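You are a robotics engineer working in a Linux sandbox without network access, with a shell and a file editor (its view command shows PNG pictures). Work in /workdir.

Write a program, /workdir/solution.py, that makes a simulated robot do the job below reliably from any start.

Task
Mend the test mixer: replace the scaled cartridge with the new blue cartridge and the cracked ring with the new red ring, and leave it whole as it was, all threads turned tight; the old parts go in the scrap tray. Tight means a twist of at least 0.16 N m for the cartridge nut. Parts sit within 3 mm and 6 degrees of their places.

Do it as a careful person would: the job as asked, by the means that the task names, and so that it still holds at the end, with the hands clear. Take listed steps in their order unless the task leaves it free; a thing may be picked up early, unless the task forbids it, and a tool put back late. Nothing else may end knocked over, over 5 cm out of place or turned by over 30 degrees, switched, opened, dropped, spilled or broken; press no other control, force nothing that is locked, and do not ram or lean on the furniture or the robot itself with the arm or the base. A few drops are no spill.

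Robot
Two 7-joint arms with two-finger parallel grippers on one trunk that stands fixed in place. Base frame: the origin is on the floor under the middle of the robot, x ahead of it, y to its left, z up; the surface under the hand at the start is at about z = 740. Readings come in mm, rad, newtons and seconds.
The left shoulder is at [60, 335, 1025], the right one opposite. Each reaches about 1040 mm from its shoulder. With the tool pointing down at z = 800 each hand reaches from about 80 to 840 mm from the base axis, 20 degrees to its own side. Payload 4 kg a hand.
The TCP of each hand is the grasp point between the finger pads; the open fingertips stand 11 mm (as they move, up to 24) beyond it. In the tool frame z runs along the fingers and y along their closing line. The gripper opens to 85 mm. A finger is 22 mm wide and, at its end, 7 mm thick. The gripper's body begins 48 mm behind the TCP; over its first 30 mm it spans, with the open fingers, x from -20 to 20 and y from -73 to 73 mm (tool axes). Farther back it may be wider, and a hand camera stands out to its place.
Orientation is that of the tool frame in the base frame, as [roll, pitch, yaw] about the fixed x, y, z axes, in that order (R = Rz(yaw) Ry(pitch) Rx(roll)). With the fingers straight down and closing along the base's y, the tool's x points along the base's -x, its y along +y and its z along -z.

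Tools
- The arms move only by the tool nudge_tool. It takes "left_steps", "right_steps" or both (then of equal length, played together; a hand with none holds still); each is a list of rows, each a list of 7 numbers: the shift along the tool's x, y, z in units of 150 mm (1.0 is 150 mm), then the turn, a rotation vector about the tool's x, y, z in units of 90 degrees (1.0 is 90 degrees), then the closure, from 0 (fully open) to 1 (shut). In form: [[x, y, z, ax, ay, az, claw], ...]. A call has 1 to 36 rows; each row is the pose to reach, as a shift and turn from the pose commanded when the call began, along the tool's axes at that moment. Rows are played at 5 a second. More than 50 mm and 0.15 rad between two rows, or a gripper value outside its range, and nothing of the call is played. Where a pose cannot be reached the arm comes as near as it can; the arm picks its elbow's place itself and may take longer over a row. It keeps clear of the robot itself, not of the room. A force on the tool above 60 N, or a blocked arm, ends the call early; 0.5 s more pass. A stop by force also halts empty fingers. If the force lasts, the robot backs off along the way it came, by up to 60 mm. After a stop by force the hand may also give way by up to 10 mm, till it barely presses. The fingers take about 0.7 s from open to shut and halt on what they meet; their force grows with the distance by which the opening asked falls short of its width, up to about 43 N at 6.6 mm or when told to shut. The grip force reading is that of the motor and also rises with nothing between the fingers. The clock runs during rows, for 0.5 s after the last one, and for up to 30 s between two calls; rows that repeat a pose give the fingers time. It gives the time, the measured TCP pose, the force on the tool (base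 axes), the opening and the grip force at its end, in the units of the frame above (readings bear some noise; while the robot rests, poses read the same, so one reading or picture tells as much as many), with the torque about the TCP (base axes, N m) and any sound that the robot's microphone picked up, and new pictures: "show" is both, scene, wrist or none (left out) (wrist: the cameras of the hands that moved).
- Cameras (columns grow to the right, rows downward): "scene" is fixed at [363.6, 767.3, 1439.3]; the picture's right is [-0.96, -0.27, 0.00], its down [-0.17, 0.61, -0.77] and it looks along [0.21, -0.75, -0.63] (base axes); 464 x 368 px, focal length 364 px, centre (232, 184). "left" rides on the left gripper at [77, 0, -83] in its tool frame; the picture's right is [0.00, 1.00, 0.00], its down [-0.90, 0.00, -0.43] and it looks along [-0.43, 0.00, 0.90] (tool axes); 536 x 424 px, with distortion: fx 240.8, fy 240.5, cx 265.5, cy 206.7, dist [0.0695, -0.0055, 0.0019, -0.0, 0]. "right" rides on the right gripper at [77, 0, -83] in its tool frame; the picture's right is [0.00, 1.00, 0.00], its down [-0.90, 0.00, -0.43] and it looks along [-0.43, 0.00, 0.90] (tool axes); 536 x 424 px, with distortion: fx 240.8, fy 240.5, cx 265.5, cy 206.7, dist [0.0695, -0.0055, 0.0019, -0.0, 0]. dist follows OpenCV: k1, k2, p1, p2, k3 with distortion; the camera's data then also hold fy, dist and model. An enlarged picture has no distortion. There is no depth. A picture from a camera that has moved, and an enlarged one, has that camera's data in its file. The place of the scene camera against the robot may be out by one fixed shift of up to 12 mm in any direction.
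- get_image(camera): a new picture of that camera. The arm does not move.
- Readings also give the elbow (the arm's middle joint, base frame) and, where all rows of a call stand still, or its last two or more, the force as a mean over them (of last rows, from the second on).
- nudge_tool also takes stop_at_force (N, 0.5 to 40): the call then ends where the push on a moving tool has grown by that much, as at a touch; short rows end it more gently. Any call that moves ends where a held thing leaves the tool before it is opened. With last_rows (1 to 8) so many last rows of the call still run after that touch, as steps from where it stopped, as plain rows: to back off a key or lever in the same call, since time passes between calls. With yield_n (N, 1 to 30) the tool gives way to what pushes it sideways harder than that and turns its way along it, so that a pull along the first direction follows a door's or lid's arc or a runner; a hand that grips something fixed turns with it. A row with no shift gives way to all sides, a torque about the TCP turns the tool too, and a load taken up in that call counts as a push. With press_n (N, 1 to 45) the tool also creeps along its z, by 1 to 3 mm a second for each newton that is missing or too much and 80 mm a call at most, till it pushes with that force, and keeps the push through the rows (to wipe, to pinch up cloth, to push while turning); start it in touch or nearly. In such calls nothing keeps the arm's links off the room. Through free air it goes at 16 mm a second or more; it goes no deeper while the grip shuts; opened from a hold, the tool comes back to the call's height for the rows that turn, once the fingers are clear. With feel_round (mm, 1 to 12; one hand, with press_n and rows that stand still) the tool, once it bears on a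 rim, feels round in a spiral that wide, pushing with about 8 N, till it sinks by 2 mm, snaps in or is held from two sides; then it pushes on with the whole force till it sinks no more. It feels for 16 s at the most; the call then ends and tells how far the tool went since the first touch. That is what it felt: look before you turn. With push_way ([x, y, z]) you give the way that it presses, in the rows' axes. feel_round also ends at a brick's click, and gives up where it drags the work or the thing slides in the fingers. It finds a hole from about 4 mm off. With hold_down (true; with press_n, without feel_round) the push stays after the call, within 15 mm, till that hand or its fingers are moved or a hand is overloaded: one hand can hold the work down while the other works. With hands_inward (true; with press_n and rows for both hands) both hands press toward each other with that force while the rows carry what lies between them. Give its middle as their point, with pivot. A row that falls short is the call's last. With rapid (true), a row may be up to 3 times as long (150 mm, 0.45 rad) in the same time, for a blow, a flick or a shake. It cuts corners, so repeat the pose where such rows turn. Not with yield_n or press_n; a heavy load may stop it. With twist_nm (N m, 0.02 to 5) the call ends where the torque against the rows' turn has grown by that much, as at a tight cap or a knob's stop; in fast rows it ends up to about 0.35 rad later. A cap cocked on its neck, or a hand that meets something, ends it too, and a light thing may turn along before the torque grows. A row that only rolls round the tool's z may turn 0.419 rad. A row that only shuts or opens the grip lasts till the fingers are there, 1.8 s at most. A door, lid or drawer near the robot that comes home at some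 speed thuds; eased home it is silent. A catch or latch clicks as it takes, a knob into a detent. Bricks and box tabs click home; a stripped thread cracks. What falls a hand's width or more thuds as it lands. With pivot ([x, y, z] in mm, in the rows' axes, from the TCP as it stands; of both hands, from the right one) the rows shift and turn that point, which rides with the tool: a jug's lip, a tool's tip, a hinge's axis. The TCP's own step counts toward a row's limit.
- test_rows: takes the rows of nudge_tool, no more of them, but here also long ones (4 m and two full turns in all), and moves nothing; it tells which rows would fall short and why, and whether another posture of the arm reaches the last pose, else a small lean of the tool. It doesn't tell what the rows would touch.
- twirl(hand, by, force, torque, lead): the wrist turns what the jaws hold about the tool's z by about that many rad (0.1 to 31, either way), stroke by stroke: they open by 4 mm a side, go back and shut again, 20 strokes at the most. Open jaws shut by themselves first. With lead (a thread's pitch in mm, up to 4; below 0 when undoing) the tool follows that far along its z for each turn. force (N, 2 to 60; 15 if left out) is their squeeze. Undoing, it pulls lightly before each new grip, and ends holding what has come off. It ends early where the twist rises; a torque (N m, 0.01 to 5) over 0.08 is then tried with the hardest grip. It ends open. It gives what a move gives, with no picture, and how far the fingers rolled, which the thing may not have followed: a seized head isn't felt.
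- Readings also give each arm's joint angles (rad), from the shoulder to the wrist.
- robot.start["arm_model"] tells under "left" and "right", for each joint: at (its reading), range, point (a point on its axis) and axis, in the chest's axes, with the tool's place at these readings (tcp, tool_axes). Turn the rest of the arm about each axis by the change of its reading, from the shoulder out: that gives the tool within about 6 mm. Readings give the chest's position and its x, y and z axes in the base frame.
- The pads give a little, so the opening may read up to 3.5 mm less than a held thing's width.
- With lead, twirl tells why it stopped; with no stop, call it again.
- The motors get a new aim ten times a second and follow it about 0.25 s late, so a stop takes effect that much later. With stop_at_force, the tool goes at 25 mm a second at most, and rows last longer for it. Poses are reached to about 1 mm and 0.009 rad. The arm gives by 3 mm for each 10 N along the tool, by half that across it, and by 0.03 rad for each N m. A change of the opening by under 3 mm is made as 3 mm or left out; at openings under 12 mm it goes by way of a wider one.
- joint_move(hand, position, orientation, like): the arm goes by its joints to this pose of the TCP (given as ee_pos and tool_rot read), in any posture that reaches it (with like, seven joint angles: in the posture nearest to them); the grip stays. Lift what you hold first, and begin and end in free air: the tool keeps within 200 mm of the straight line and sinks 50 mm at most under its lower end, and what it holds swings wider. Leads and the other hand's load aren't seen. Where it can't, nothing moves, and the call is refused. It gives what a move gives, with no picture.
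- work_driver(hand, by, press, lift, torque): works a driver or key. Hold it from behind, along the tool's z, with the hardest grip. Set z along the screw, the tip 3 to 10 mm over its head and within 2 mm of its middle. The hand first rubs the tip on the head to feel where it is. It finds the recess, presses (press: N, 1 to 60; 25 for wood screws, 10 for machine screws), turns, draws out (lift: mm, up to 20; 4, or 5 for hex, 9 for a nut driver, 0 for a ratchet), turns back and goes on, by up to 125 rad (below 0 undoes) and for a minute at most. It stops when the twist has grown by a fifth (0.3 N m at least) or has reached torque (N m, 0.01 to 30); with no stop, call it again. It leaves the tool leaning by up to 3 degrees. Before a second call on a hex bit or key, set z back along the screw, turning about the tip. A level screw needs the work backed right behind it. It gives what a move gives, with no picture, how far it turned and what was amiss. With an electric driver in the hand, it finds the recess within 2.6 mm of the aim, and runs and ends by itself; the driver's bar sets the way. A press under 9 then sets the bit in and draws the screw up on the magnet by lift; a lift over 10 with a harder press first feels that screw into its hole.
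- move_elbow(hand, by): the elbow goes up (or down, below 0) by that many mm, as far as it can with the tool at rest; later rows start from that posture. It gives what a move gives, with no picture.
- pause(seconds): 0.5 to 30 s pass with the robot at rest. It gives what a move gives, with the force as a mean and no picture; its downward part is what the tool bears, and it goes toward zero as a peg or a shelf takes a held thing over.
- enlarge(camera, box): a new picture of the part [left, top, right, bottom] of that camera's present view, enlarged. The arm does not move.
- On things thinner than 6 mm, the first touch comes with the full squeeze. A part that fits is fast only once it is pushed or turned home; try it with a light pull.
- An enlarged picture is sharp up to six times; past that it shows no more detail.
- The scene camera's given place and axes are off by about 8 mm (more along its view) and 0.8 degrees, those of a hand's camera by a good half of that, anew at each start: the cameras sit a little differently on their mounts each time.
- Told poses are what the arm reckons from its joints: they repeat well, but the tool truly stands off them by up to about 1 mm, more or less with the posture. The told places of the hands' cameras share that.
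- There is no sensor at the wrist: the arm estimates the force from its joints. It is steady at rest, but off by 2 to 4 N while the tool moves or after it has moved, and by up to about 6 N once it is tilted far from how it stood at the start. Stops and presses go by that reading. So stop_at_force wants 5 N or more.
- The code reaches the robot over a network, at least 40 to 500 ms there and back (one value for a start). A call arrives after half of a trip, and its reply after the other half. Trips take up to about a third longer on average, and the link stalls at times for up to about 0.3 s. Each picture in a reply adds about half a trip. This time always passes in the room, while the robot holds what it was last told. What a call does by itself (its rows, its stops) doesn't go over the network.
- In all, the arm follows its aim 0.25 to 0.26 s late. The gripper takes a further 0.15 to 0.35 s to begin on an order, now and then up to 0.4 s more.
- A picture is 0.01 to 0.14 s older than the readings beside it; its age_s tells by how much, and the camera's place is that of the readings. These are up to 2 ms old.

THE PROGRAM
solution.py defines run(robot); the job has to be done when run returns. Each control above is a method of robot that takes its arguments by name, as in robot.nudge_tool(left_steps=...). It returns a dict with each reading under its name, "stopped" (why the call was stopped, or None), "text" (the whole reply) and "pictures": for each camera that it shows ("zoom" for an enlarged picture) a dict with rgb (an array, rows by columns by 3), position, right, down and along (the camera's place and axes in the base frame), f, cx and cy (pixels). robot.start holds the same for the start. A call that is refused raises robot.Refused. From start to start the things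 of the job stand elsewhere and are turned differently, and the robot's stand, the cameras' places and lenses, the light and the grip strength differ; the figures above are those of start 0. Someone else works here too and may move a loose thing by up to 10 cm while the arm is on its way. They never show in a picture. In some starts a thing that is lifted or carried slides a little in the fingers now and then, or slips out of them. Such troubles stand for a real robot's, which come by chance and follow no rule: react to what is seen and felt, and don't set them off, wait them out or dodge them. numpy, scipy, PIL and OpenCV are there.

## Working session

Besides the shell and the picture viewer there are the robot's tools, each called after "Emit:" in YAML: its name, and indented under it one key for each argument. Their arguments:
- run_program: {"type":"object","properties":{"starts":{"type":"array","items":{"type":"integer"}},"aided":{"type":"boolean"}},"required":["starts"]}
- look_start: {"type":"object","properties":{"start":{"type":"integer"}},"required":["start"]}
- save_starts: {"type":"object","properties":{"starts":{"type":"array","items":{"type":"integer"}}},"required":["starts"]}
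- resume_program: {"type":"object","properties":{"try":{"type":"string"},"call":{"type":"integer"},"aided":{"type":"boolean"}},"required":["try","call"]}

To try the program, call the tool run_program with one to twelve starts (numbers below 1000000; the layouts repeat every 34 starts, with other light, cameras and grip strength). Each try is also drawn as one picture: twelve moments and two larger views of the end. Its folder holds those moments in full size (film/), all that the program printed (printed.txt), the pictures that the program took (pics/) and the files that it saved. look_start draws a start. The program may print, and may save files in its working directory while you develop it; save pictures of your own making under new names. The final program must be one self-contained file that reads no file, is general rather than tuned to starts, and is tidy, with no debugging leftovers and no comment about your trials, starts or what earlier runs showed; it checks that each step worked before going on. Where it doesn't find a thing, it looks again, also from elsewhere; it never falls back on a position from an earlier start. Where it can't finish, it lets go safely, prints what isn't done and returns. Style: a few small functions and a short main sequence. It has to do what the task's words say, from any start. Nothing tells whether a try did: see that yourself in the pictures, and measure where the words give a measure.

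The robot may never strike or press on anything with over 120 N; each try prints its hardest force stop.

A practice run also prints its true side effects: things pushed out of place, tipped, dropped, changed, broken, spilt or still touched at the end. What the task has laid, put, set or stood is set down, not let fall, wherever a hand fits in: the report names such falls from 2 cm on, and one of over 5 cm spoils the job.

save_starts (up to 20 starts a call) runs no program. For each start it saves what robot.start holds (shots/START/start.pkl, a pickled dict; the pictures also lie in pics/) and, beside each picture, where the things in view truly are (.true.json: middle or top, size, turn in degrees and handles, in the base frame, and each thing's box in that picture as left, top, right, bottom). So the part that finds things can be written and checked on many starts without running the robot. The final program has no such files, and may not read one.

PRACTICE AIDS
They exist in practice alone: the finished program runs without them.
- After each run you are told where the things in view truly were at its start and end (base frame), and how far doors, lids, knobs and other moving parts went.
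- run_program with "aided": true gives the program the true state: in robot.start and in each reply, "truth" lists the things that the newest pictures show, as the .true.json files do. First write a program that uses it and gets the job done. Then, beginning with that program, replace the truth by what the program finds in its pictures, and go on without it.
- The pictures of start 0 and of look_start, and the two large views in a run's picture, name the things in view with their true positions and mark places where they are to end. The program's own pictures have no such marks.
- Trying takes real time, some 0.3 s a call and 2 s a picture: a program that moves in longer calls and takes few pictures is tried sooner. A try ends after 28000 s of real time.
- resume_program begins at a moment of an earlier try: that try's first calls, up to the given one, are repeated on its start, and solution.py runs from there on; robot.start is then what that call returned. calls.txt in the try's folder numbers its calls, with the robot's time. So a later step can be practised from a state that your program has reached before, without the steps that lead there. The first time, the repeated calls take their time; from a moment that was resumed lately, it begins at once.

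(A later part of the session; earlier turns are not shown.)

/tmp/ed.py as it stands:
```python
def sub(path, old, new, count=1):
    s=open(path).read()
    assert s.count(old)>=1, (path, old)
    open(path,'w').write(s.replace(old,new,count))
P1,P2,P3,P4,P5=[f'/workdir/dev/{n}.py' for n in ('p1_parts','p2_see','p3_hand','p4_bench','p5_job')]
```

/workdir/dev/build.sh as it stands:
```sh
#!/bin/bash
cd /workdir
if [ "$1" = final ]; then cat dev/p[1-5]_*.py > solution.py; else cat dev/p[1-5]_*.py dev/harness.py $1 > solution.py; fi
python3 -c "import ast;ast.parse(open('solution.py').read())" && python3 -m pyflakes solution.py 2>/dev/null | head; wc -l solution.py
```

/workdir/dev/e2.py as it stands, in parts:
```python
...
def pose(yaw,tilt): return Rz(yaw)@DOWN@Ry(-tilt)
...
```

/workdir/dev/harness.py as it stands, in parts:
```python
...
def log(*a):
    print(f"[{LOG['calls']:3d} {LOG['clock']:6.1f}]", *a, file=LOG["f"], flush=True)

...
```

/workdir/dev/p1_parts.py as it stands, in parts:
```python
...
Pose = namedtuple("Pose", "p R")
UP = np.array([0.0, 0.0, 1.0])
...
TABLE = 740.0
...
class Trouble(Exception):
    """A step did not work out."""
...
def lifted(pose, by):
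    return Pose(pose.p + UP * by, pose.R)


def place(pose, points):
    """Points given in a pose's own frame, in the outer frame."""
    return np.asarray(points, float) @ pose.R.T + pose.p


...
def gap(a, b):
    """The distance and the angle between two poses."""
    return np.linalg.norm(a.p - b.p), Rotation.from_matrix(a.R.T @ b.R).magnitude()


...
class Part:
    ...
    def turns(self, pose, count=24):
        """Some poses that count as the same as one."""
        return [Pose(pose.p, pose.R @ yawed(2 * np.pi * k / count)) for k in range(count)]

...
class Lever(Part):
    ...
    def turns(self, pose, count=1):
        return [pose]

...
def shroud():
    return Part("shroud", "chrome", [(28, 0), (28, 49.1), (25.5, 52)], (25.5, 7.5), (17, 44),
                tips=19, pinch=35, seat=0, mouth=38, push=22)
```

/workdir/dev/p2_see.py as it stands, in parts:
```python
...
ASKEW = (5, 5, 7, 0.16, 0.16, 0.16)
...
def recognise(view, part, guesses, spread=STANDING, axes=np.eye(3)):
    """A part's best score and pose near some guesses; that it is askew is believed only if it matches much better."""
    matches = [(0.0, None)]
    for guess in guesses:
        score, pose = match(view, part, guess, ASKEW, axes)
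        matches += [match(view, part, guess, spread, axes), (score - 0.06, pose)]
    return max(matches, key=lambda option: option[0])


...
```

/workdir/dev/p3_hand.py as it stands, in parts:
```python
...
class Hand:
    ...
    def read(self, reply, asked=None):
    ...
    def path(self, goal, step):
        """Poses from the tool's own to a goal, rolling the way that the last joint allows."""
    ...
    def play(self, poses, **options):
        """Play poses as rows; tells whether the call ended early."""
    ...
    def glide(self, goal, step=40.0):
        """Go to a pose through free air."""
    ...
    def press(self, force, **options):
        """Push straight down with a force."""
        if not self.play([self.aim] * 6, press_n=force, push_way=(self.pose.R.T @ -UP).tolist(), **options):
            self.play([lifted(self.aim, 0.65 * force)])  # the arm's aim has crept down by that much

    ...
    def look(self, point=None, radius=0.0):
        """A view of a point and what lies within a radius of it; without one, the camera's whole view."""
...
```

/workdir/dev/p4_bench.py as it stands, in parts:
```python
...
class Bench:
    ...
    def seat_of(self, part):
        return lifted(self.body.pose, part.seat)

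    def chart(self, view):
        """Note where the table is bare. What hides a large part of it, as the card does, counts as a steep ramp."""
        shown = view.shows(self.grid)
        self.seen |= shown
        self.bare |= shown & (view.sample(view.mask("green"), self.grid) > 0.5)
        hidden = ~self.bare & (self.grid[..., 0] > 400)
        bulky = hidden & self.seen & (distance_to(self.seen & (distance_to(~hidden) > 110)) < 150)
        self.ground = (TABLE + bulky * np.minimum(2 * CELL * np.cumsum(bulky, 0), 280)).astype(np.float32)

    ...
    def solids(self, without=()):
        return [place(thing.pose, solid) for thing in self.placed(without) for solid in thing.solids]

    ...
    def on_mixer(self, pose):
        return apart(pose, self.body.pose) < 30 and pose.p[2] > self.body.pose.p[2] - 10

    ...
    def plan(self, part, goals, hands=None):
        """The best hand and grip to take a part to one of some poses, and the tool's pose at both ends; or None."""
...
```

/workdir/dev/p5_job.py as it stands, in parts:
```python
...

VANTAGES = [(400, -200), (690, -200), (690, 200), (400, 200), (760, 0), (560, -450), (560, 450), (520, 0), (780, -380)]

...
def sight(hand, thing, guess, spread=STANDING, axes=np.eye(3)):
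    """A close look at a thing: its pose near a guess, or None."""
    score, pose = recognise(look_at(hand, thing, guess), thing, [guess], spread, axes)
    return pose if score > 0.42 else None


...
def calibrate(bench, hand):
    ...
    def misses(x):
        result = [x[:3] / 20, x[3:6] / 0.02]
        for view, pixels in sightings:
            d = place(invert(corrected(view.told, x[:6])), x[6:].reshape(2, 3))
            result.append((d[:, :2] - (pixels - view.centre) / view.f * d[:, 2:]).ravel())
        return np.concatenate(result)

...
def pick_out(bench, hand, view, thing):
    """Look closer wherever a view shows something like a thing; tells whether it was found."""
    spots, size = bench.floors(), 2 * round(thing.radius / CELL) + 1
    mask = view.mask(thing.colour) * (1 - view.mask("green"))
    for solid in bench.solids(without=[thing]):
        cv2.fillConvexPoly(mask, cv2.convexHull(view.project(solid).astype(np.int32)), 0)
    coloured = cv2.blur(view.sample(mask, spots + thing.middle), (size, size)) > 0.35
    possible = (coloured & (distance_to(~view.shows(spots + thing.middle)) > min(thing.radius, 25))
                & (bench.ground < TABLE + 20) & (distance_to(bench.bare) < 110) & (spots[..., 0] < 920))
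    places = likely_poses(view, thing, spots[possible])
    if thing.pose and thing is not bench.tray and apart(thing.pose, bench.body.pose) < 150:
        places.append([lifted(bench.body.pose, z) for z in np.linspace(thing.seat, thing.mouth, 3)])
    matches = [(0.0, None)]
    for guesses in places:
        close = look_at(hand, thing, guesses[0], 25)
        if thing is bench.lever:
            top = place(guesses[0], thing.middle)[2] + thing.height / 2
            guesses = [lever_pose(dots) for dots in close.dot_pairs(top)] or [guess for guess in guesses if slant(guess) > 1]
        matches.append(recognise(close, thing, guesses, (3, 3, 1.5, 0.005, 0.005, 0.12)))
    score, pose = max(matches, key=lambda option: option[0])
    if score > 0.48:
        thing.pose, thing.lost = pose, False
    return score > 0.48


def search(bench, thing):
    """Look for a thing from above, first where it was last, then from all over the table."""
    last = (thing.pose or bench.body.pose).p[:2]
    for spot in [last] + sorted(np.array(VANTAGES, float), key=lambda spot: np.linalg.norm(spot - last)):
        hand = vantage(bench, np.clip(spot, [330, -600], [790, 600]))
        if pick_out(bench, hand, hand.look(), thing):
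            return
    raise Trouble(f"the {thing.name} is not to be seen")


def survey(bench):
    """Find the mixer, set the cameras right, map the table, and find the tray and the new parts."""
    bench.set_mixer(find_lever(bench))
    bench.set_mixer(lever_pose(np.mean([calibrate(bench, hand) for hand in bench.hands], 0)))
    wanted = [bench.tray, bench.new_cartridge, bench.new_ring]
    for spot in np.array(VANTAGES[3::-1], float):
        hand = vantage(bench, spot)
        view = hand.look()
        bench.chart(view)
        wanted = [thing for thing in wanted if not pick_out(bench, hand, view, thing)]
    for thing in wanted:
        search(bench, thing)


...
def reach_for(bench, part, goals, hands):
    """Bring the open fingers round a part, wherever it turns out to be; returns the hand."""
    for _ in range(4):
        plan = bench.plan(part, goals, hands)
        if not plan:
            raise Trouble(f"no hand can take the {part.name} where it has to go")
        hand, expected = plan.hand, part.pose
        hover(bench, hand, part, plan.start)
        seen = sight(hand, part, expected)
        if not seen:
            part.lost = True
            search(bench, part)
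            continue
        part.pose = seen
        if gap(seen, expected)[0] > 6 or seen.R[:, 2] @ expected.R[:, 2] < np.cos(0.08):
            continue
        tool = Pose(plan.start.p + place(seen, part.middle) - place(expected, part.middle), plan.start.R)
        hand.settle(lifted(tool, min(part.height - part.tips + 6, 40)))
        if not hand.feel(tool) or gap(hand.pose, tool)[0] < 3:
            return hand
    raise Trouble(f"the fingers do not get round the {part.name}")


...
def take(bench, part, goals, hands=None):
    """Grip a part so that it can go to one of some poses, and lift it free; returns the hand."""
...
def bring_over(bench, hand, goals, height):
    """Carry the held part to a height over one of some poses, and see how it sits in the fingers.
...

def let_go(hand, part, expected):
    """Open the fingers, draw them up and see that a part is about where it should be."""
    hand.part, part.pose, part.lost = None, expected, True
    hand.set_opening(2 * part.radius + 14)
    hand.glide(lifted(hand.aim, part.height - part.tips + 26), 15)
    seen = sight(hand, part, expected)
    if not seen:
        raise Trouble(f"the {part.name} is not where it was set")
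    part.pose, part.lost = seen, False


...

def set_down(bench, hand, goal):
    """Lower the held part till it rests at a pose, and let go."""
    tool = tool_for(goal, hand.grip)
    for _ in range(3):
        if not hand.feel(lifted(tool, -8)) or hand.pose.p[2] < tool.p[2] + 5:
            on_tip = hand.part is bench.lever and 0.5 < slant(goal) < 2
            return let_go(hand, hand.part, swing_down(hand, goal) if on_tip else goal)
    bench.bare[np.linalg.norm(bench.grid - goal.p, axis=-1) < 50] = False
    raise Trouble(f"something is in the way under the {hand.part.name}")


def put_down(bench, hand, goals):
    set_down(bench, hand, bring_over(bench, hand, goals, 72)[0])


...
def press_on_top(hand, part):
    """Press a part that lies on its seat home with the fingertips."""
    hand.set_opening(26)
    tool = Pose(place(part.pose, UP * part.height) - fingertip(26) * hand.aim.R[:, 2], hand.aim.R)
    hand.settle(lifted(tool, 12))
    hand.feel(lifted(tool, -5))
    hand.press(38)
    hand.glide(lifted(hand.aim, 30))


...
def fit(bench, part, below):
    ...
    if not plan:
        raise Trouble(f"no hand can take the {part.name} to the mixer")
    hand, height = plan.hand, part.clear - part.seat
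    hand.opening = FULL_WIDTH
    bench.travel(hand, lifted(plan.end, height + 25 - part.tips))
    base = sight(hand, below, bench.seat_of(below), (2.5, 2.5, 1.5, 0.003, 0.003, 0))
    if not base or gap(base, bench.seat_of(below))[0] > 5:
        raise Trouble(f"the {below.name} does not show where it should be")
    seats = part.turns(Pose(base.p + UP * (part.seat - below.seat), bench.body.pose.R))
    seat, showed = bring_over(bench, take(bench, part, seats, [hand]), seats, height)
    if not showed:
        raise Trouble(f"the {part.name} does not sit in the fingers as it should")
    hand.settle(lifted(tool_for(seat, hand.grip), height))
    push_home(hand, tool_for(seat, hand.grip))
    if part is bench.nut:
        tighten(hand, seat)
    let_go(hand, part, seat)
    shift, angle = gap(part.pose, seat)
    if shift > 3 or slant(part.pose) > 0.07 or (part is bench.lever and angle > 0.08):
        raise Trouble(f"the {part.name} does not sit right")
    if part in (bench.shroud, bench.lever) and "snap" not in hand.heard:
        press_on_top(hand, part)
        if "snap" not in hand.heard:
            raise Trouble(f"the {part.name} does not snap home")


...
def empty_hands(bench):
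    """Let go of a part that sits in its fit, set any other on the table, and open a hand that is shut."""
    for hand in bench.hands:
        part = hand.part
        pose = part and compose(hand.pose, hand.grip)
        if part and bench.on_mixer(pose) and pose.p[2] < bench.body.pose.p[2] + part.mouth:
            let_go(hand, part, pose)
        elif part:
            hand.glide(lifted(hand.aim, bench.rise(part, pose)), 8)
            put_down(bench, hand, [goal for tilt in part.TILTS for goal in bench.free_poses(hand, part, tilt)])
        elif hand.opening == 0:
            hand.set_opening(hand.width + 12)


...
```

```bash
cd /workdir; python3 - <<'E'
import sys; sys.path.insert(0,'/tmp')
from ed import *
sub(P5,'''        result = [x[:3] / 20, x[3:6] / 0.02]
''','''        result = [x[:6] / [7, 7, 14, 0.007, 0.007, 0.007]]  # a small error is likelier than a large one
''')
sub(P4,'''    def chart(self, view):''','''    def note(self, thing, pose):
        """Take a thing to be where it was seen, but no lower than its seat or the table."""
        lowest = place(pose, thing.solids[0])[:, 2].min()
        sunk = self.seat_of(thing).p[2] - pose.p[2] if self.on_mixer(pose) else TABLE - lowest
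        thing.pose, thing.lost = lifted(pose, max(sunk, 0)), False

    def chart(self, view):''')
sub(P5,'''        thing.pose, thing.lost = pose, False
    return score''','''        bench.note(thing, pose)
    return score''')
sub(P5,'''        part.pose = seen
        if gap(seen, expected)[0] > 6 or seen.R[:, 2] @ expected.R[:, 2] < np.cos(0.08):
            continue
        tool = Pose(plan.start.p + place(seen, part.middle) - place(expected, part.middle), plan.start.R)
''','''        bench.note(part, seen)
        if gap(part.pose, expected)[0] > 6 or seen.R[:, 2] @ expected.R[:, 2] < np.cos(0.08):
            continue
        tool = Pose(plan.start.p + place(part.pose, part.middle) - place(expected, part.middle), plan.start.R)
''')
sub(P5,'''def let_go(hand, part, expected):
    """Open the fingers, draw them up and see that a part is about where it should be."""''','''def let_go(bench, hand, part, expected):
    """Open the fingers, draw them up and see that a part is about where it should be; returns its pose as seen."""''')
sub(P5,'''    part.pose, part.lost = seen, False
''','''    bench.note(part, seen)
    return seen
''')
sub(P5,'return let_go(hand, hand.part,','return let_go(bench, hand, hand.part,')
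sub(P5,'''    let_go(hand, part, seat)
    shift, angle = gap(part.pose, seat)
''','''    shift, angle = gap(let_go(bench, hand, part, seat), seat)
''')
sub(P5,'            let_go(hand, part, pose)','            let_go(bench, hand, part, pose)')
sub(P5,'''    seats = part.turns(Pose(base.p + UP * (part.seat - below.seat), bench.body.pose.R))
    seat, showed = bring_over(bench, take(bench, part, seats, [hand]), seats, height)
''','''    take(bench, part, part.turns(bench.seat_of(part)), [hand])
    seats = part.turns(Pose(base.p + UP * (part.seat - below.seat), bench.body.pose.R))
    seat, showed = bring_over(bench, hand, seats, height)
''')
sub(P5,'''    hand.press(38)
    hand.glide(lifted(hand.aim, 30))
''','''    hand.press(38)
    hand.play([lifted(hand.aim, 30)])
''')
sub(P1,'mouth=38, push=22)','mouth=38, push=26)')
E
grep -n "TROUBLE" runs/021_start8/log.txt; awk '/TROUBLE the lever slipped/{c++} c>=1' runs/021_start8/log.txt | grep -v nudge | head -50 | cut -c1-235
```

```text
344:[270  681.4] TROUBLE the lever slipped out of the fingers
356:[276  686.0] TROUBLE the lever can't be stood on the table
381:[292  739.6] TROUBLE the lever slipped out of the fingers
[270  681.4] TROUBLE the lever slipped out of the fingers
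[271  683.3] search lever
[273  686.0] pick_out right right lever
[274  686.0]   see 61 r lever  score 0.77 (0.77 0.77) p [ 474.6  -215.57  735.36] axis [ 0. -0.  1.] yaw 90.0 moved [-1.32 -1.52 -2.74] ERR [-2.   -2.08 -4.64] true tilt/yaw [   0. -179.] 0.5s
[275  686.0]   see 62 r lever  score 0.75 (0.77 0.75) p [ 474.92 -215.24  736.28] axis [ 0. -0.  1.] yaw 87.9 moved [-1.87 -2.15 -4.02] ERR [-1.68 -1.74 -3.72] true tilt/yaw [   0. -179.] 0.5s
[276  686.0]   see 63 lever nothing 0
[276  686.0] fit lever shroud
[276  686.0]   plan lever NONE
[276  686.0] lay_aside lever
[276  686.0]   plan lever NONE
[276  686.0] TROUBLE the lever can't be stood on the table
[276  686.0] search lever
[278  704.0] pick_out right right lever
[279  704.0]   see 65 r lever ASKEW score 0.62 (0.68 0.44) p [ 471.2  -218.12  732.05] axis [0.11 0.09 0.99] yaw 90.8 moved [-4.76 -3.04 -8.25] ERR [-5.4  -4.62 -7.95] true tilt/yaw [   0. -179.] 0.5s
[280  704.0]   see 66 r lever ASKEW score 0.62 (0.68 0.46) p [ 471.2  -218.09  731.79] axis [0.1  0.08 0.99] yaw 91.3 moved [-4.77 -3.   -8.51] ERR [-5.4  -4.6  -8.21] true tilt/yaw [   0. -179.] 0.5s
[281  704.0]   see 67 r lever  score 0.68 (0.70 0.68) p [ 475.1  -215.62  737.46] axis [-0. -0.  1.] yaw 89.6 moved [-0.87 -0.55 -2.84] ERR [-1.5  -2.13 -2.54] true tilt/yaw [   0. -179.] 0.4s
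[281  704.0] fit lever shroud
[281  704.0]   plan lever right lean -0.00 rolls 4.70 3.21 [ 475.05 -215.64  761.32] [ 679.53 -100.7   927.28] 0.1s
[281  704.0]   plan lever right lean -0.00 rolls 4.70 3.21 [ 475.05 -215.64  761.32] [ 679.53 -100.7   927.28] 0.1s
[283  719.7]   see 68 r shroud  score 0.58 (0.61 0.58) p [ 679.19 -101.46  850.31] axis [-0.  0.  1.] yaw 179.8 moved [-0.34 -0.76 -1.12] ERR [-0.81 -1.46 -1.69] true tilt/yaw [  0. -94.] 0.5s
[283  719.7] take lever
[283  719.7]   plan lever right lean -0.00 rolls 4.70 3.21 [ 475.05 -215.64  761.32] [ 679.19 -101.46  926.17] 0.1s
[286  726.1]   see 69 r lever  score 0.74 (0.74 0.74) p [ 475.12 -213.66  737.04] axis [-0.  0.  1.] yaw 91.0 moved [ 0.02  1.97 -0.43] ERR [-1.48 -0.16 -2.96] true tilt/yaw [   0. -179.] 0.5s
[290  736.1] bring_over right
[292  739.6]       TEXT heard: thud | stopped in row 5 (right hand): the held thing left the tool; the commanded pose is now the measured one KEY
[292  739.6] TROUBLE the lever slipped out of the fingers
[293  741.4] search lever
[296  748.6] pick_out right right lever
[297  748.6]   see 71 r lever  score 0.66 (0.65 0.66) p [ 523.75 -189.15  737.65] axis [ 0. -0.  1.] yaw 96.2 moved [ 0.1  -0.66 -2.65] ERR [-0.85 -0.84 -2.35] true tilt/yaw [   0. -174.] 0.5s
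[297  748.6] fit lever shroud
[297  748.6]   plan lever right lean -0.00 rolls 1.77 0.37 [ 523.8  -189.17  761.51] [ 679.53 -100.7   927.28] 0.1s
[297  748.6]   plan lever right lean -0.00 rolls 1.77 0.37 [ 523.8  -189.17  761.51] [ 679.53 -100.7   927.28] 0.1s
[299  759.6]   see 72 r shroud  score 0.62 (0.64 0.62) p [ 680.29 -101.26  850.52] axis [0. 0. 1.] yaw 179.8 moved [ 0.76 -0.56 -0.91] ERR [ 0.29 -1.26 -1.48] true tilt/yaw [  0. -94.] 0.5s
[299  759.6] take lever
[299  759.6]   plan lever right lean -0.00 rolls 1.77 0.36 [ 523.8  -189.17  761.51] [ 680.29 -101.26  926.37] 0.0s
[302  765.8]   see 73 r lever  score 0.73 (0.73 0.73) p [ 523.47 -190.22  737.51] axis [-0.   -0.01  1.  ] yaw 95.3 moved [-0.28 -1.07 -0.14] ERR [-1.14 -1.91 -2.49] true tilt/yaw [   0. -174.] 0.6s
[306  775.9] bring_over right
[310  782.5]   see 74 r lever  score 0.75 (0.76 0.75) p [ 680.24 -101.84  926.37] axis [-0.02 -0.01  1.  ] yaw 179.3 moved [-0.2  -0.53  0.26] ERR [ 0.74 -1.84 -1.63] true tilt/yaw [  1. -90.] 0.5s
[311  784.9] push_home right
[314  791.0]       TEXT heard: snap KEY
[315  792.0] let_go right lever
[318  795.5]   see 75 r lever  score 0.74 (0.74 0.74) p [ 680.39 -101.26  901.94] axis [ 0. -0.  1.] yaw -179.7 moved [ 0.1  -0.   -0.58] ERR [-0.11 -1.26 -2.06] true tilt/yaw [  0. -90.] 0.6s
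[318  795.5] check_tray
[318  795.5] search scrap tray
[321  803.8] pick_out left left scrap tray
[322  803.8]   see 77 l scrap tray  score 0.71 (0.71 0.71 0.71 0.71 0.63 0.48) p [596.98 243.68 739.75] axis [0. 0. 1.] yaw 92.8 moved [-0.52  1.18 -0.25] ERR [-1.02 -0.32 -0.25] true tilt/yaw [  0. -87.] 1.9s
[322  803.8] search cracked ring
[324  809.9] pick_out left left cracked ring
[325  809.9]   see 79 l cracked ring  score 0.86 (0.88 0.86) p [592.25 266.6  741.46] axis [-0. -0.  1.] yaw -2.6 moved [ 2.25  1.6  -2.33] ERR [ 0.25  0.6  -2.54] true tilt/yaw [  0. -14.] 0.4s
[325  809.9] search scaled cartridge
```

```bash
cd /workdir; python3 - <<'E'
import glob,re,numpy as np,collections
T=collections.defaultdict(list);F=collections.defaultdict(list)
for f in sorted(glob.glob('runs/02[01]_*/log.txt')+glob.glob('runs/01[89]_*/log.txt')):
    cur=None
    def flush():
        if cur:
            s,e,n,tilt=max(cur)
            (T if e<14 else F)[n].append((s,f[5:16],tilt))
    for l in open(f):
        if ' pick_out ' in l: flush(); cur=[]; continue
        m=re.search(r'see \d+ ([rl]) (.*?) +(ASKEW)? ?score ([-\d.]+).*ERR \[(.*?)\] true tilt/yaw \[ *([-\d.]+)',l)
        if m and cur is not None: cur.append((float(m.group(4)),np.abs(np.array(m.group(5).split(),float)).max(),m.group(2),float(m.group(6))))
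        elif 'nothing' not in l: flush(); cur=None
for n in T:
    t=sorted(T[n]); f=sorted(F[n])
    print(n,len(t),'TRUE low',[(x[0],x[2]) for x in t[:8]],'\n    FALSE high',len(f),[(x[0],x[1][:-1] if x[1][-1]=='/' else x[1]) for x in f[-7:]])
E
```

```text
scrap tray 66 TRUE low [(0.59, 0.0), (0.6, 0.0), (0.61, 0.0), (0.61, 0.0), (0.61, 0.0), (0.61, 0.0), (0.62, 0.0), (0.63, 0.0)] 
    FALSE high 1 [(0.5, '021_start27')]
blue cartridge 63 TRUE low [(0.49, 90.0), (0.5, 90.0), (0.51, 90.0), (0.54, 90.0), (0.54, 90.0), (0.61, 90.0), (0.62, 90.0), (0.63, 90.0)] 
    FALSE high 4 [(0.07, '021_start28'), (0.28, '020_start7'), (0.5, '020_start22'), (0.59, '020_start1')]
red ring 47 TRUE low [(0.8, 0.0), (0.8, 0.0), (0.8, 0.0), (0.81, 0.0), (0.81, 0.0), (0.81, 0.0), (0.81, 0.0), (0.82, 0.0)] 
    FALSE high 32 [(0.28, '019_start4'), (0.28, '020_start7'), (0.29, '020_start19'), (0.29, '020_start6'), (0.29, '021_start12'), (0.3, '019_start6'), (0.3, '021_start31')]
lever 14 TRUE low [(0.63, 0.0), (0.66, 0.0), (0.67, 0.0), (0.68, 0.0), (0.69, 0.0), (0.7, 0.0), (0.71, 0.0), (0.71, 0.0)] 
    FALSE high 113 [(0.71, '019_start11'), (0.71, '020_start1'), (0.71, '020_start10'), (0.72, '019_start10'), (0.75, '020_start2'), (0.77, '020_start19'), (0.77, '020_start22')]
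cracked ring 27 TRUE low [(0.81, 0.0), (0.83, 0.0), (0.83, 0.0), (0.84, 0.0), (0.84, 0.0), (0.84, 0.0), (0.84, 0.0), (0.84, 0.0)] 
    FALSE high 34 [(0.35, '020_start19'), (0.35, '020_start19'), (0.37, '020_start19'), (0.39, '020_start22'), (0.4, '020_start19'), (0.4, '020_start19'), (0.4, '020_start22')]
scaled cartridge 22 TRUE low [(0.65, 0.0), (0.66, 0.0), (0.67, 0.0), (0.67, 0.0), (0.67, 0.0), (0.68, 0.0), (0.68, 0.0), (0.68, 0.0)] 
    FALSE high 0 []
shroud 14 TRUE low [(0.52, 90.0), (0.67, 0.0), (0.67, 90.0), (0.68, 180.0), (0.69, 36.0), (0.72, 180.0), (0.73, 0.0), (0.74, 180.0)] 
    FALSE high 21 [(0.57, '020_start3'), (0.58, '019_start11'), (0.58, '020_start23'), (0.59, '020_start10'), (0.59, '020_start22'), (0.59, '020_start7'), (0.6, '019_start9')]
cartridge nut 1 TRUE low [(0.71, 0.0)] 
    FALSE high 0 []
```

```bash
cd /workdir; python3 - <<'E'
import glob,re,numpy as np,collections
for f in sorted(glob.glob('runs/020_*/log.txt')):
    cur=None; body=re.search(r'body \[(.*?)\]',open(f).read().split('END errors')[-1]).group(1)
    def flush():
        if cur:
            s,e,n,l=max(cur)
            if n=='shroud' and s>0.48: print(f[5:16],'body',np.round(np.array(body.split(),float)[:2]),re.sub(r'\(.*?\)|yaw \S+ moved \[.*?\]','',l[19:]).strip()[:150])
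    for l in open(f):
        if ' pick_out ' in l: flush(); cur=[]; continue
        m=re.search(r'see \d+ ([rl]) (.*?) +(ASKEW)? ?score ([-\d.]+).*ERR \[(.*?)\] true tilt/yaw \[ *([-\d.]+)',l)
        if m and cur is not None: cur.append((float(m.group(4)),np.abs(np.array(m.group(5).split(),float)).max(),m.group(2),l))
        elif 'nothing' not in l: flush(); cur=None
E
```

```text
020_start1/ body [630.   0.] 51 l shroud  score 0.74  p [581.56 195.31 792.22] axis [-0.01 -0.   -1.  ]  ERR [-0.58 -0.71  0.22] true tilt/yaw [180.  90.] 1.4s
020_start10 body [630. -50.] 47 r shroud  score 0.54  p [ 816.67 -272.5   767.34] axis [-0.96 -0.26 -0.02]  ERR [364.58 614.69 738.94] true tilt/yaw [ 90. 124.] 1.3s
020_start10 body [630. -50.] 52 r shroud ASKEW score 0.52  p [ 825.2  -257.49  770.38] axis [-0.96 -0.27  0.08]  ERR [373.23 629.61 744.49] true tilt/yaw [ 90. 124.] 1.3s
020_start10 body [630. -50.] 56 r shroud  score 0.59  p [ 772.81 -197.88  769.87] axis [ 0.27 -0.96  0.01]  ERR [352.72 671.05 742.03] true tilt/yaw [ 90. 124.] 1.2s
020_start10 body [630. -50.] 62 r shroud ASKEW score 0.52  p [ 838.26 -202.84  767.95] axis [-0.98 -0.18 -0.08]  ERR [385.75 686.61 737.74] true tilt/yaw [ 90. 124.] 1.3s
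020_start10 body [630. -50.] 68 r shroud ASKEW score 0.51  p [ 869.21 -185.84  769.88] axis [-0.01 -0.99  0.1 ]  ERR [441.96 682.31 744.61] true tilt/yaw [ 90. 124.] 1.4s
020_start10 body [630. -50.] 72 r shroud ASKEW score 0.51  p [ 913.57 -177.04  764.82] axis [-0.1  -0.99  0.08]  ERR [484.07 691.16 738.93] true tilt/yaw [ 90. 124.] 1.4s
020_start19 body [680. -50.] 116 r shroud ASKEW score 0.76  p [ 496.35 -492.27  756.29] axis [0.04 0.62 0.78]  ERR [-1.54  0.94 -1.41] true tilt/yaw [  40. -103.] 1.3s
020_start2/ body [680.  50.] 55 l shroud  score 0.67  p [727.56 203.73 767.88] axis [-1. -0.  0.]  ERR [-1.43  1.6  -0.12] true tilt/yaw [90. 90.] 1.4s
020_start22 body [ 680. -100.] 48 r shroud  score 0.59  p [ 620.72 -116.51  790.91] axis [ 0.02 -1.   -0.  ]  ERR [ -8.8  307.5   24.88] true tilt/yaw [ 180. -179.] 1.2s
020_start22 body [ 680. -100.] 54 r shroud ASKEW score 0.56  p [ 629.78 -167.94  776.24] axis [-0.    1.   -0.04]  ERR [ -0.3  308.04   9.15] true tilt/yaw [ 180. -179.] 1.3s
020_start22 body [ 680. -100.] 60 r shroud  score 0.74  p [ 629.87 -449.71  791.27] axis [-0. -0. -1.]  ERR [-0.2   0.19 -0.73] true tilt/yaw [ 180. -179.] 1.1s
020_start23 body [680. -99.] 39 r shroud  score 0.58  p [ 631.17 -173.9   784.31] axis [-0.02  1.    0.01]  ERR [-14.38 382.09  18.63] true tilt/yaw [180.  71.] 1.3s
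020_start23 body [680. -99.] 45 r shroud  score 0.55  p [ 603.62 -144.92  785.34] axis [1.   0.01 0.02]  ERR [-15.39 385.44  19.89] true tilt/yaw [180.  71.] 1.2s
020_start23 body [680. -99.] 55 r shroud  score 0.77  p [ 651.4  -529.67  791.36] axis [ 0.   -0.01 -1.  ]  ERR [ 6.44  0.17 -0.64] true tilt/yaw [180.  71.] 1.2s
020_start24 body [ 680. -100.] 36 r shroud  score 0.81  p [540.93 -77.98 790.73] axis [ 0.  0. -1.]  ERR [-0.02  0.06 -1.27] true tilt/yaw [180. -62.] 1.2s
020_start26 body [631. -50.] 51 r shroud ASKEW score 0.69  p [628.88 -51.01 882.4 ] axis [-0.4  -0.42  0.81]  ERR [ 0.53  0.95 -0.47] true tilt/yaw [ 36. -83.] 1.6s
020_start3/ body [ 630. -150.] 38 r shroud  score 0.56  p [ 575.7  -215.93  791.81] axis [ 0.02  1.   -0.01]  ERR [391.09  -3.93  38.66] true tilt/yaw [38. 79.] 1.1s
020_start3/ body [ 630. -150.] 45 r shroud  score 0.55  p [ 553.26 -195.21  784.17] axis [1.   0.   0.02]  ERR [395.25  -9.2   31.79] true tilt/yaw [44. 82.] 1.1s
020_start3/ body [ 630. -150.] 52 r shroud  score 0.57  p [ 562.35 -216.2   789.94] axis [ 0.02  1.   -0.  ]  ERR [378.74  -4.2   36.86] true tilt/yaw [45. 82.] 1.3s
020_start3/ body [ 630. -150.] 59 r shroud ASKEW score 0.77  p [ 158.47 -188.56  738.61] axis [0.8  0.04 0.6 ]  ERR [-4.81 -1.5   1.28] true tilt/yaw [45. 82.] 1.3s
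020_start6/ body [630. -50.] 48 r shroud  score 0.73  p [ 577.82 -167.83  740.37] axis [-0.  0.  1.]  ERR [ 0.82 -1.83  0.37] true tilt/yaw [  0. -95.] 1.4s
020_start7/ body [ 630. -100.] 47 r shroud  score 0.59  p [ 657.33 -175.14  789.58] axis [0.01 1.   0.  ]  ERR [672.48 485.86 761.67] true tilt/yaw [  90. -100.] 1.3s
020_start7/ body [ 630. -100.] 55 r shroud ASKEW score 0.50  p [921.61 -83.02 764.5 ] axis [ 0.11 -0.99 -0.1 ]  ERR [939.49 526.28 733.86] true tilt/yaw [  90. -100.] 1.2s
020_start7/ body [ 630. -100.] 58 r shroud ASKEW score 0.52  p [ 891.99 -110.03  758.24] axis [ 0.99 -0.04  0.13]  ERR [932.77 523.99 733.52] true tilt/yaw [  90. -100.] 1.3s
020_start7/ body [ 630. -100.] 62 r shroud  score 0.54  p [916.67 -84.46 767.66] axis [-0.08 -1.    0.01]  ERR [929.56 524.62 739.98] true tilt/yaw [  90. -100.] 1.1s
```

```bash
cd /workdir; python3 - <<'E'
import sys; sys.path.insert(0,'/tmp')
from ed import *
sub(P5,'''    """Look closer wherever a view shows something like a thing; tells whether it was found."""''','''    """Look closer wherever a view shows something like a thing; returns the best score and pose."""''')
sub(P5,'''    score, pose = max(matches, key=lambda option: option[0])
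    if score > 0.48:
        bench.note(thing, pose)
    return score > 0.48
''','''    return max(matches, key=lambda option: option[0])
''')
sub(P5,'''    last = (thing.pose or bench.body.pose).p[:2]
''','''    last, best = (thing.pose or bench.body.pose).p[:2], (LIKELY, None)
''')
sub(P5,'''        if pick_out(bench, hand, hand.look(), thing):
            return
    raise Trouble(f"the {thing.name} is not to be seen")
''','''        best = max(best, pick_out(bench, hand, hand.look(), thing), key=lambda option: option[0])
        if best[0] > SURE:
            break
    if not best[1]:
        raise Trouble(f"the {thing.name} is not to be seen")
    bench.note(thing, best[1])
''')
sub(P5,'''        wanted = [thing for thing in wanted if not pick_out(bench, hand, view, thing)]
    for thing in wanted:
''','''        for thing in list(wanted):
            score, pose = pick_out(bench, hand, view, thing)
            if score > SURE:
                bench.note(thing, pose)
                wanted.remove(thing)
    for thing in wanted:
''')
sub(P5,'''VANTAGES = [''','''EXPECTED, LIKELY, SURE = 0.42, 0.48, 0.6  # scores: enough where a thing should be, enough elsewhere, beyond doubt
VANTAGES = [''')
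sub(P5,'score > 0.42 else','score > EXPECTED else')
sub(P5,'''def set_down(bench, hand, goal):
    """Lower the held part till it rests at a pose, and let go."""''','''def set_down(bench, hand, goal, leeway=5):
    """Lower the held part till it rests at a pose, give or take a leeway in height, and let go."""''')
sub(P5,'hand.pose.p[2] < tool.p[2] + 5:','hand.pose.p[2] < tool.p[2] + leeway:')
sub(P5,'''    set_down(bench, hand, bring_over(bench, hand, goals, 72)[0])
''','''    goal, showed = bring_over(bench, hand, goals, 72)
    set_down(bench, hand, goal, 5 if showed else 18)
''')
E
dev/build.sh; awk 'length>120' dev/p*.py | wc -l; awk 'length>120{print FILENAME": "FNR": "length}' dev/p*.py
```

```text
1311 solution.py
13
dev/p1_parts.py: 203: 130
dev/p1_parts.py: 212: 128
dev/p1_parts.py: 229: 127
dev/p1_parts.py: 234: 125
dev/p1_parts.py: 238: 127
dev/p3_hand.py: 137: 131
dev/p4_bench.py: 48: 122
dev/p4_bench.py: 109: 125
dev/p4_bench.py: 131: 129
dev/p4_bench.py: 145: 134
dev/p5_job.py: 28: 123
dev/p5_job.py: 89: 125
dev/p5_job.py: 199: 124
```

Emit:
run_program:
  starts: [34,35,36,37,38,39,40,41,43,44,45,51]
  aided: true

```text
start 34: the program ran to its end; ended at 679 s after 285 calls; force stops 0; side effects: none; picture: runs/022_start34/film.png
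truly, at the start (base frame, mm): blue cartridge middle [760.0, -128.0, 774.0], turned 128.0 degrees; red ring middle [521.0, -303.0, 745.0], turned -178.0 degrees; tap shroud middle [630.0, 0.0, 878.0], turned -90.0 degrees; mixer lever middle [595.0, 0.0, 916.0], turned -90.0 degrees; scrap tray top [607.0, 352.0, 744.0], turned -110.0 degrees
truly, at the end (base frame, mm): red ring middle [630.0, 0.0, 895.0], turned -161.0 degrees; tap shroud middle [630.0, 0.0, 878.0], turned -84.0 degrees; mixer lever middle [596.0, -1.0, 916.0], turned -88.0 degrees; scaled cartridge middle [619.0, 372.0, 777.0], turned -45.0 degrees; cracked ring middle [601.0, 325.0, 749.0], turned -57.0 degrees; scrap tray top [607.0, 352.0, 744.0], turned -110.0 degrees; scrap tray middle [607.0, 352.0, 757.0], turned -110.0 degrees
The mixer is mended.

start 35: the program ran to its end; ended at 403 s after 203 calls; force stops 0; side effects: hk cartridge worn was dropped, not set down; picture: runs/022_start35/film.png
truly, at the start (base frame, mm): blue cartridge middle [458.0, -221.0, 774.0], turned -62.0 degrees; red ring middle [630.0, -144.0, 745.0], turned -26.0 degrees; tap shroud middle [630.0, 0.0, 878.0], turned -90.0 degrees; mixer lever middle [595.0, 0.0, 916.0], turned -90.0 degrees; scrap tray top [748.0, 245.0, 744.0], turned -55.0 degrees
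truly, at the end (base frame, mm): blue cartridge middle [458.0, -221.0, 774.0], turned -62.0 degrees; red ring middle [630.0, -144.0, 745.0], turned -26.0 degrees; cartridge nut middle [500.0, 299.0, 758.0], turned 59.0 degrees; tap shroud middle [380.0, -79.0, 766.0], turned -79.0 degrees; mixer lever middle [365.0, 181.0, 752.0], turned -92.0 degrees; scaled cartridge middle [744.0, 133.0, 757.0], turned 61.0 degrees; cracked ring middle [729.0, 262.0, 749.0], turned 5.0 degrees; scrap tray top [748.0, 245.0, 744.0], turned -55.0 degrees; scrap tray middle [748.0, 245.0, 757.0], turned -55.0 degrees; leaflet middle [840.0, -229.0, 873.0], turned -94.0 degrees
Trouble: the scaled cartridge slipped out of the fingers.
Trouble: the scaled cartridge can't be stood on the table.
Trouble: the scaled cartridge can't be stood on the table.
Trouble: the scaled cartridge can't be stood on the table.
Not done: put the scaled cartridge in the tray; fit the blue cartridge; screw the nut tight; fit the red ring; fit the shroud; fit the lever; see that the old parts are in the tray

start 36: the program ran to its end; ended at 713 s after 284 calls; force stops 0; side effects: none; picture: runs/022_start36/film.png
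truly, at the start (base frame, mm): blue cartridge middle [726.0, -96.0, 774.0], turned 26.0 degrees; red ring middle [675.0, -187.0, 745.0], turned -100.0 degrees; tap shroud middle [680.0, 50.0, 878.0], turned -90.0 degrees; mixer lever middle [645.0, 50.0, 916.0], turned -90.0 degrees; scrap tray top [679.0, 293.0, 744.0], turned -107.0 degrees
truly, at the end (base frame, mm): blue cartridge middle [680.0, 51.0, 886.0], turned 33.0 degrees; red ring middle [680.0, 50.0, 895.0], turned -64.0 degrees; tap shroud middle [680.0, 50.0, 878.0], turned -87.0 degrees; mixer lever middle [646.0, 49.0, 916.0], turned -88.0 degrees; scaled cartridge middle [683.0, 316.0, 777.0], turned -45.0 degrees; cracked ring middle [666.0, 268.0, 749.0], turned -46.0 degrees; scrap tray top [679.0, 293.0, 744.0], turned -107.0 degrees; scrap tray middle [679.0, 293.0, 757.0], turned -107.0 degrees
The mixer is mended.

start 37: the program ran to its end; ended at 708 s after 312 calls; force stops 0; side effects: none; picture: runs/022_start37/film.png
truly, at the start (base frame, mm): blue cartridge middle [718.0, -371.0, 774.0], turned 1.0 degrees; red ring middle [611.0, -307.0, 745.0], turned 176.0 degrees; tap shroud middle [630.0, -150.0, 878.0], turned -90.0 degrees; mixer lever middle [596.0, -150.0, 916.0], turned -90.0 degrees; scrap tray top [632.0, 128.0, 744.0], turned -82.0 degrees; scrap tray middle [632.0, 128.0, 757.0], turned -82.0 degrees
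truly, at the end (base frame, mm): blue cartridge middle [630.0, -149.0, 886.0], turned 31.0 degrees; red ring middle [630.0, -150.0, 895.0], turned -132.0 degrees; tap shroud middle [630.0, -150.0, 878.0], turned -91.0 degrees; mixer lever middle [596.0, -150.0, 916.0], turned -90.0 degrees; scaled cartridge middle [625.0, 155.0, 777.0], turned -150.0 degrees; cracked ring middle [632.0, 106.0, 749.0], turned -125.0 degrees; scrap tray top [633.0, 128.0, 744.0], turned -82.0 degrees; scrap tray middle [633.0, 128.0, 757.0], turned -82.0 degrees
Trouble: the fingers missed the red ring, or caught more.
The mixer is mended.

start 38: the program ran to its end; ended at 692 s after 297 calls; force stops 0; side effects: none; picture: runs/022_start38/film.png
truly, at the start (base frame, mm): blue cartridge middle [634.0, -394.0, 774.0], turned 104.0 degrees; red ring middle [788.0, -25.0, 745.0], turned -179.0 degrees; tap shroud middle [630.0, -50.0, 878.0], turned -90.0 degrees; mixer lever middle [595.0, -50.0, 916.0], turned -90.0 degrees; scrap tray top [755.0, 265.0, 744.0], turned -84.0 degrees
truly, at the end (base frame, mm): blue cartridge middle [630.0, -50.0, 886.0], turned 139.0 degrees; red ring middle [630.0, -50.0, 895.0], turned -72.0 degrees; tap shroud middle [630.0, -50.0, 878.0], turned -85.0 degrees; mixer lever middle [595.0, -50.0, 916.0], turned -90.0 degrees; scaled cartridge middle [755.0, 237.0, 777.0], turned -5.0 degrees; cracked ring middle [750.0, 287.0, 749.0], turned -16.0 degrees; scrap tray top [755.0, 265.0, 744.0], turned -84.0 degrees; scrap tray middle [755.0, 265.0, 757.0], turned -84.0 degrees
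The mixer is mended.

start 39: the program ran to its end; ended at 607 s after 282 calls; force stops 0; side effects: none; picture: runs/022_start39/film.png
truly, at the start (base frame, mm): blue cartridge middle [560.0, -201.0, 774.0], turned -123.0 degrees; red ring middle [394.0, -193.0, 745.0], turned 113.0 degrees; tap shroud middle [630.0, -50.0, 878.0], turned -90.0 degrees; mixer lever middle [596.0, -50.0, 916.0], turned -90.0 degrees; scrap tray top [665.0, 168.0, 744.0], turned -103.0 degrees; scrap tray middle [665.0, 168.0, 757.0], turned -103.0 degrees
truly, at the end (base frame, mm): blue cartridge middle [630.0, -50.0, 886.0], turned -120.0 degrees; red ring middle [630.0, -49.0, 895.0], turned 114.0 degrees; tap shroud middle [630.0, -50.0, 878.0], turned -95.0 degrees; mixer lever middle [596.0, -50.0, 916.0], turned -90.0 degrees; scaled cartridge middle [655.0, 143.0, 777.0], turned -20.0 degrees; cracked ring middle [666.0, 191.0, 749.0], turned -34.0 degrees; scrap tray top [665.0, 168.0, 744.0], turned -103.0 degrees; scrap tray middle [665.0, 168.0, 757.0], turned -103.0 degrees
The mixer is mended.

start 40: the program ran to its end; ended at 641 s after 292 calls; force stops 0; side effects: none; picture: runs/022_start40/film.png
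truly, at the start (base frame, mm): blue cartridge middle [637.0, -263.0, 774.0], turned 27.0 degrees; red ring middle [455.0, -241.0, 745.0], turned 30.0 degrees; tap shroud middle [630.0, -50.0, 878.0], turned -90.0 degrees; mixer lever middle [595.0, -50.0, 916.0], turned -90.0 degrees; scrap tray top [495.0, 234.0, 744.0], turned -117.0 degrees; scrap tray middle [495.0, 234.0, 757.0], turned -117.0 degrees
truly, at the end (base frame, mm): blue cartridge middle [630.0, -50.0, 886.0], turned 41.0 degrees; red ring middle [630.0, -49.0, 895.0], turned 40.0 degrees; tap shroud middle [630.0, -50.0, 878.0], turned -95.0 degrees; mixer lever middle [596.0, -49.0, 916.0], turned -91.0 degrees; scaled cartridge middle [504.0, 257.0, 777.0], turned -30.0 degrees; cracked ring middle [480.0, 214.0, 749.0], turned -180.0 degrees; scrap tray top [495.0, 234.0, 744.0], turned -117.0 degrees; scrap tray middle [495.0, 234.0, 757.0], turned -117.0 degrees
The mixer is mended.

start 41: the program ran to its end; ended at 616 s after 297 calls; force stops 0; side effects: none; picture: runs/022_start41/film.png
truly, at the start (base frame, mm): blue cartridge middle [726.0, -270.0, 774.0], turned -54.0 degrees; red ring middle [636.0, -331.0, 745.0], turned -145.0 degrees; tap shroud middle [630.0, -100.0, 878.0], turned -90.0 degrees; mixer lever middle [595.0, -100.0, 916.0], turned -90.0 degrees; scrap tray top [718.0, 269.0, 744.0], turned -71.0 degrees
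truly, at the end (base frame, mm): blue cartridge middle [630.0, -100.0, 886.0], turned -41.0 degrees; red ring middle [630.0, -100.0, 895.0], turned -117.0 degrees; tap shroud middle [630.0, -100.0, 878.0], turned -89.0 degrees; mixer lever middle [596.0, -99.0, 916.0], turned -91.0 degrees; scaled cartridge middle [725.0, 245.0, 777.0], turned 10.0 degrees; cracked ring middle [709.0, 291.0, 749.0], turned -2.0 degrees; scrap tray top [718.0, 268.0, 744.0], turned -71.0 degrees; scrap tray middle [718.0, 268.0, 757.0], turned -71.0 degrees
The mixer is mended.

start 43: the program ran to its end; ended at 654 s after 295 calls; force stops 0; side effects: none; picture: runs/022_start43/film.png
truly, at the start (base frame, mm): blue cartridge middle [524.0, -323.0, 774.0], turned 109.0 degrees; red ring middle [534.0, -179.0, 745.0], turned 158.0 degrees; tap shroud middle [630.0, -50.0, 878.0], turned -90.0 degrees; mixer lever middle [596.0, -50.0, 916.0], turned -90.0 degrees; scrap tray top [520.0, 296.0, 744.0], turned -58.0 degrees; scrap tray middle [520.0, 296.0, 757.0], turned -58.0 degrees
truly, at the end (base frame, mm): blue cartridge middle [630.0, -49.0, 886.0], turned 132.0 degrees; red ring middle [629.0, -49.0, 895.0], turned -145.0 degrees; tap shroud middle [630.0, -50.0, 878.0], turned -106.0 degrees; mixer lever middle [596.0, -50.0, 916.0], turned -89.0 degrees; scaled cartridge middle [532.0, 275.0, 777.0], turned 27.0 degrees; cracked ring middle [505.0, 316.0, 749.0], turned 10.0 degrees; scrap tray top [520.0, 296.0, 744.0], turned -58.0 degrees; scrap tray middle [520.0, 296.0, 757.0], turned -58.0 degrees
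The mixer is mended.

start 44: the program ran to its end; ended at 603 s after 291 calls; force stops 0; side effects: none; picture: runs/022_start44/film.png
truly, at the start (base frame, mm): blue cartridge middle [625.0, -237.0, 774.0], turned -91.0 degrees; red ring middle [484.0, -379.0, 745.0], turned -154.0 degrees; tap shroud middle [630.0, -50.0, 878.0], turned -90.0 degrees; mixer lever middle [595.0, -50.0, 916.0], turned -90.0 degrees; scrap tray top [491.0, 276.0, 744.0], turned -73.0 degrees; scrap tray middle [491.0, 276.0, 757.0], turned -73.0 degrees
truly, at the end (base frame, mm): blue cartridge middle [630.0, -50.0, 886.0], turned -86.0 degrees; red ring middle [630.0, -49.0, 895.0], turned -118.0 degrees; tap shroud middle [630.0, -50.0, 878.0], turned -89.0 degrees; mixer lever middle [596.0, -51.0, 916.0], turned -88.0 degrees; scaled cartridge middle [496.0, 252.0, 777.0], turned 15.0 degrees; cracked ring middle [481.0, 299.0, 749.0], turned 4.0 degrees; scrap tray top [491.0, 276.0, 744.0], turned -73.0 degrees; scrap tray middle [491.0, 276.0, 757.0], turned -73.0 degrees
The mixer is mended.

start 45: the program ran to its end; ended at 619 s after 289 calls; force stops 0; side effects: none; picture: runs/022_start45/film.png
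truly, at the start (base frame, mm): blue cartridge middle [513.0, -140.0, 774.0], turned -122.0 degrees; red ring middle [677.0, -240.0, 745.0], turned -113.0 degrees; tap shroud middle [680.0, -100.0, 878.0], turned -90.0 degrees; mixer lever middle [646.0, -100.0, 916.0], turned -90.0 degrees; scrap tray top [604.0, 289.0, 744.0], turned -108.0 degrees; scrap tray middle [604.0, 289.0, 757.0], turned -108.0 degrees
truly, at the end (base frame, mm): blue cartridge middle [680.0, -100.0, 886.0], turned -106.0 degrees; red ring middle [680.0, -99.0, 895.0], turned -107.0 degrees; tap shroud middle [680.0, -100.0, 878.0], turned -95.0 degrees; mixer lever middle [646.0, -101.0, 916.0], turned -88.0 degrees; scaled cartridge middle [594.0, 263.0, 777.0], turned -30.0 degrees; cracked ring middle [609.0, 310.0, 749.0], turned -33.0 degrees; scrap tray top [604.0, 288.0, 744.0], turned -108.0 degrees; scrap tray middle [604.0, 288.0, 757.0], turned -108.0 degrees
The mixer is mended.

start 51: the program ran to its end; ended at 613 s after 291 calls; force stops 0; side effects: none; picture: runs/022_start51/film.png
truly, at the start (base frame, mm): blue cartridge middle [447.0, -64.0, 774.0], turned 104.0 degrees; red ring middle [556.0, -346.0, 745.0], turned -172.0 degrees; tap shroud middle [630.0, 0.0, 878.0], turned -90.0 degrees; mixer lever middle [595.0, 0.0, 916.0], turned -90.0 degrees; scrap tray top [520.0, 271.0, 744.0], turned -90.0 degrees
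truly, at the end (base frame, mm): blue cartridge middle [630.0, 0.0, 886.0], turned 89.0 degrees; red ring middle [630.0, 0.0, 895.0], turned -139.0 degrees; tap shroud middle [630.0, 0.0, 878.0], turned -93.0 degrees; mixer lever middle [596.0, 1.0, 916.0], turned -91.0 degrees; scaled cartridge middle [516.0, 245.0, 777.0], turned -15.0 degrees; cracked ring middle [516.0, 294.0, 749.0], turned -29.0 degrees; scrap tray top [520.0, 271.0, 744.0], turned -90.0 degrees; scrap tray middle [520.0, 271.0, 757.0], turned -90.0 degrees
The mixer is mended.
```

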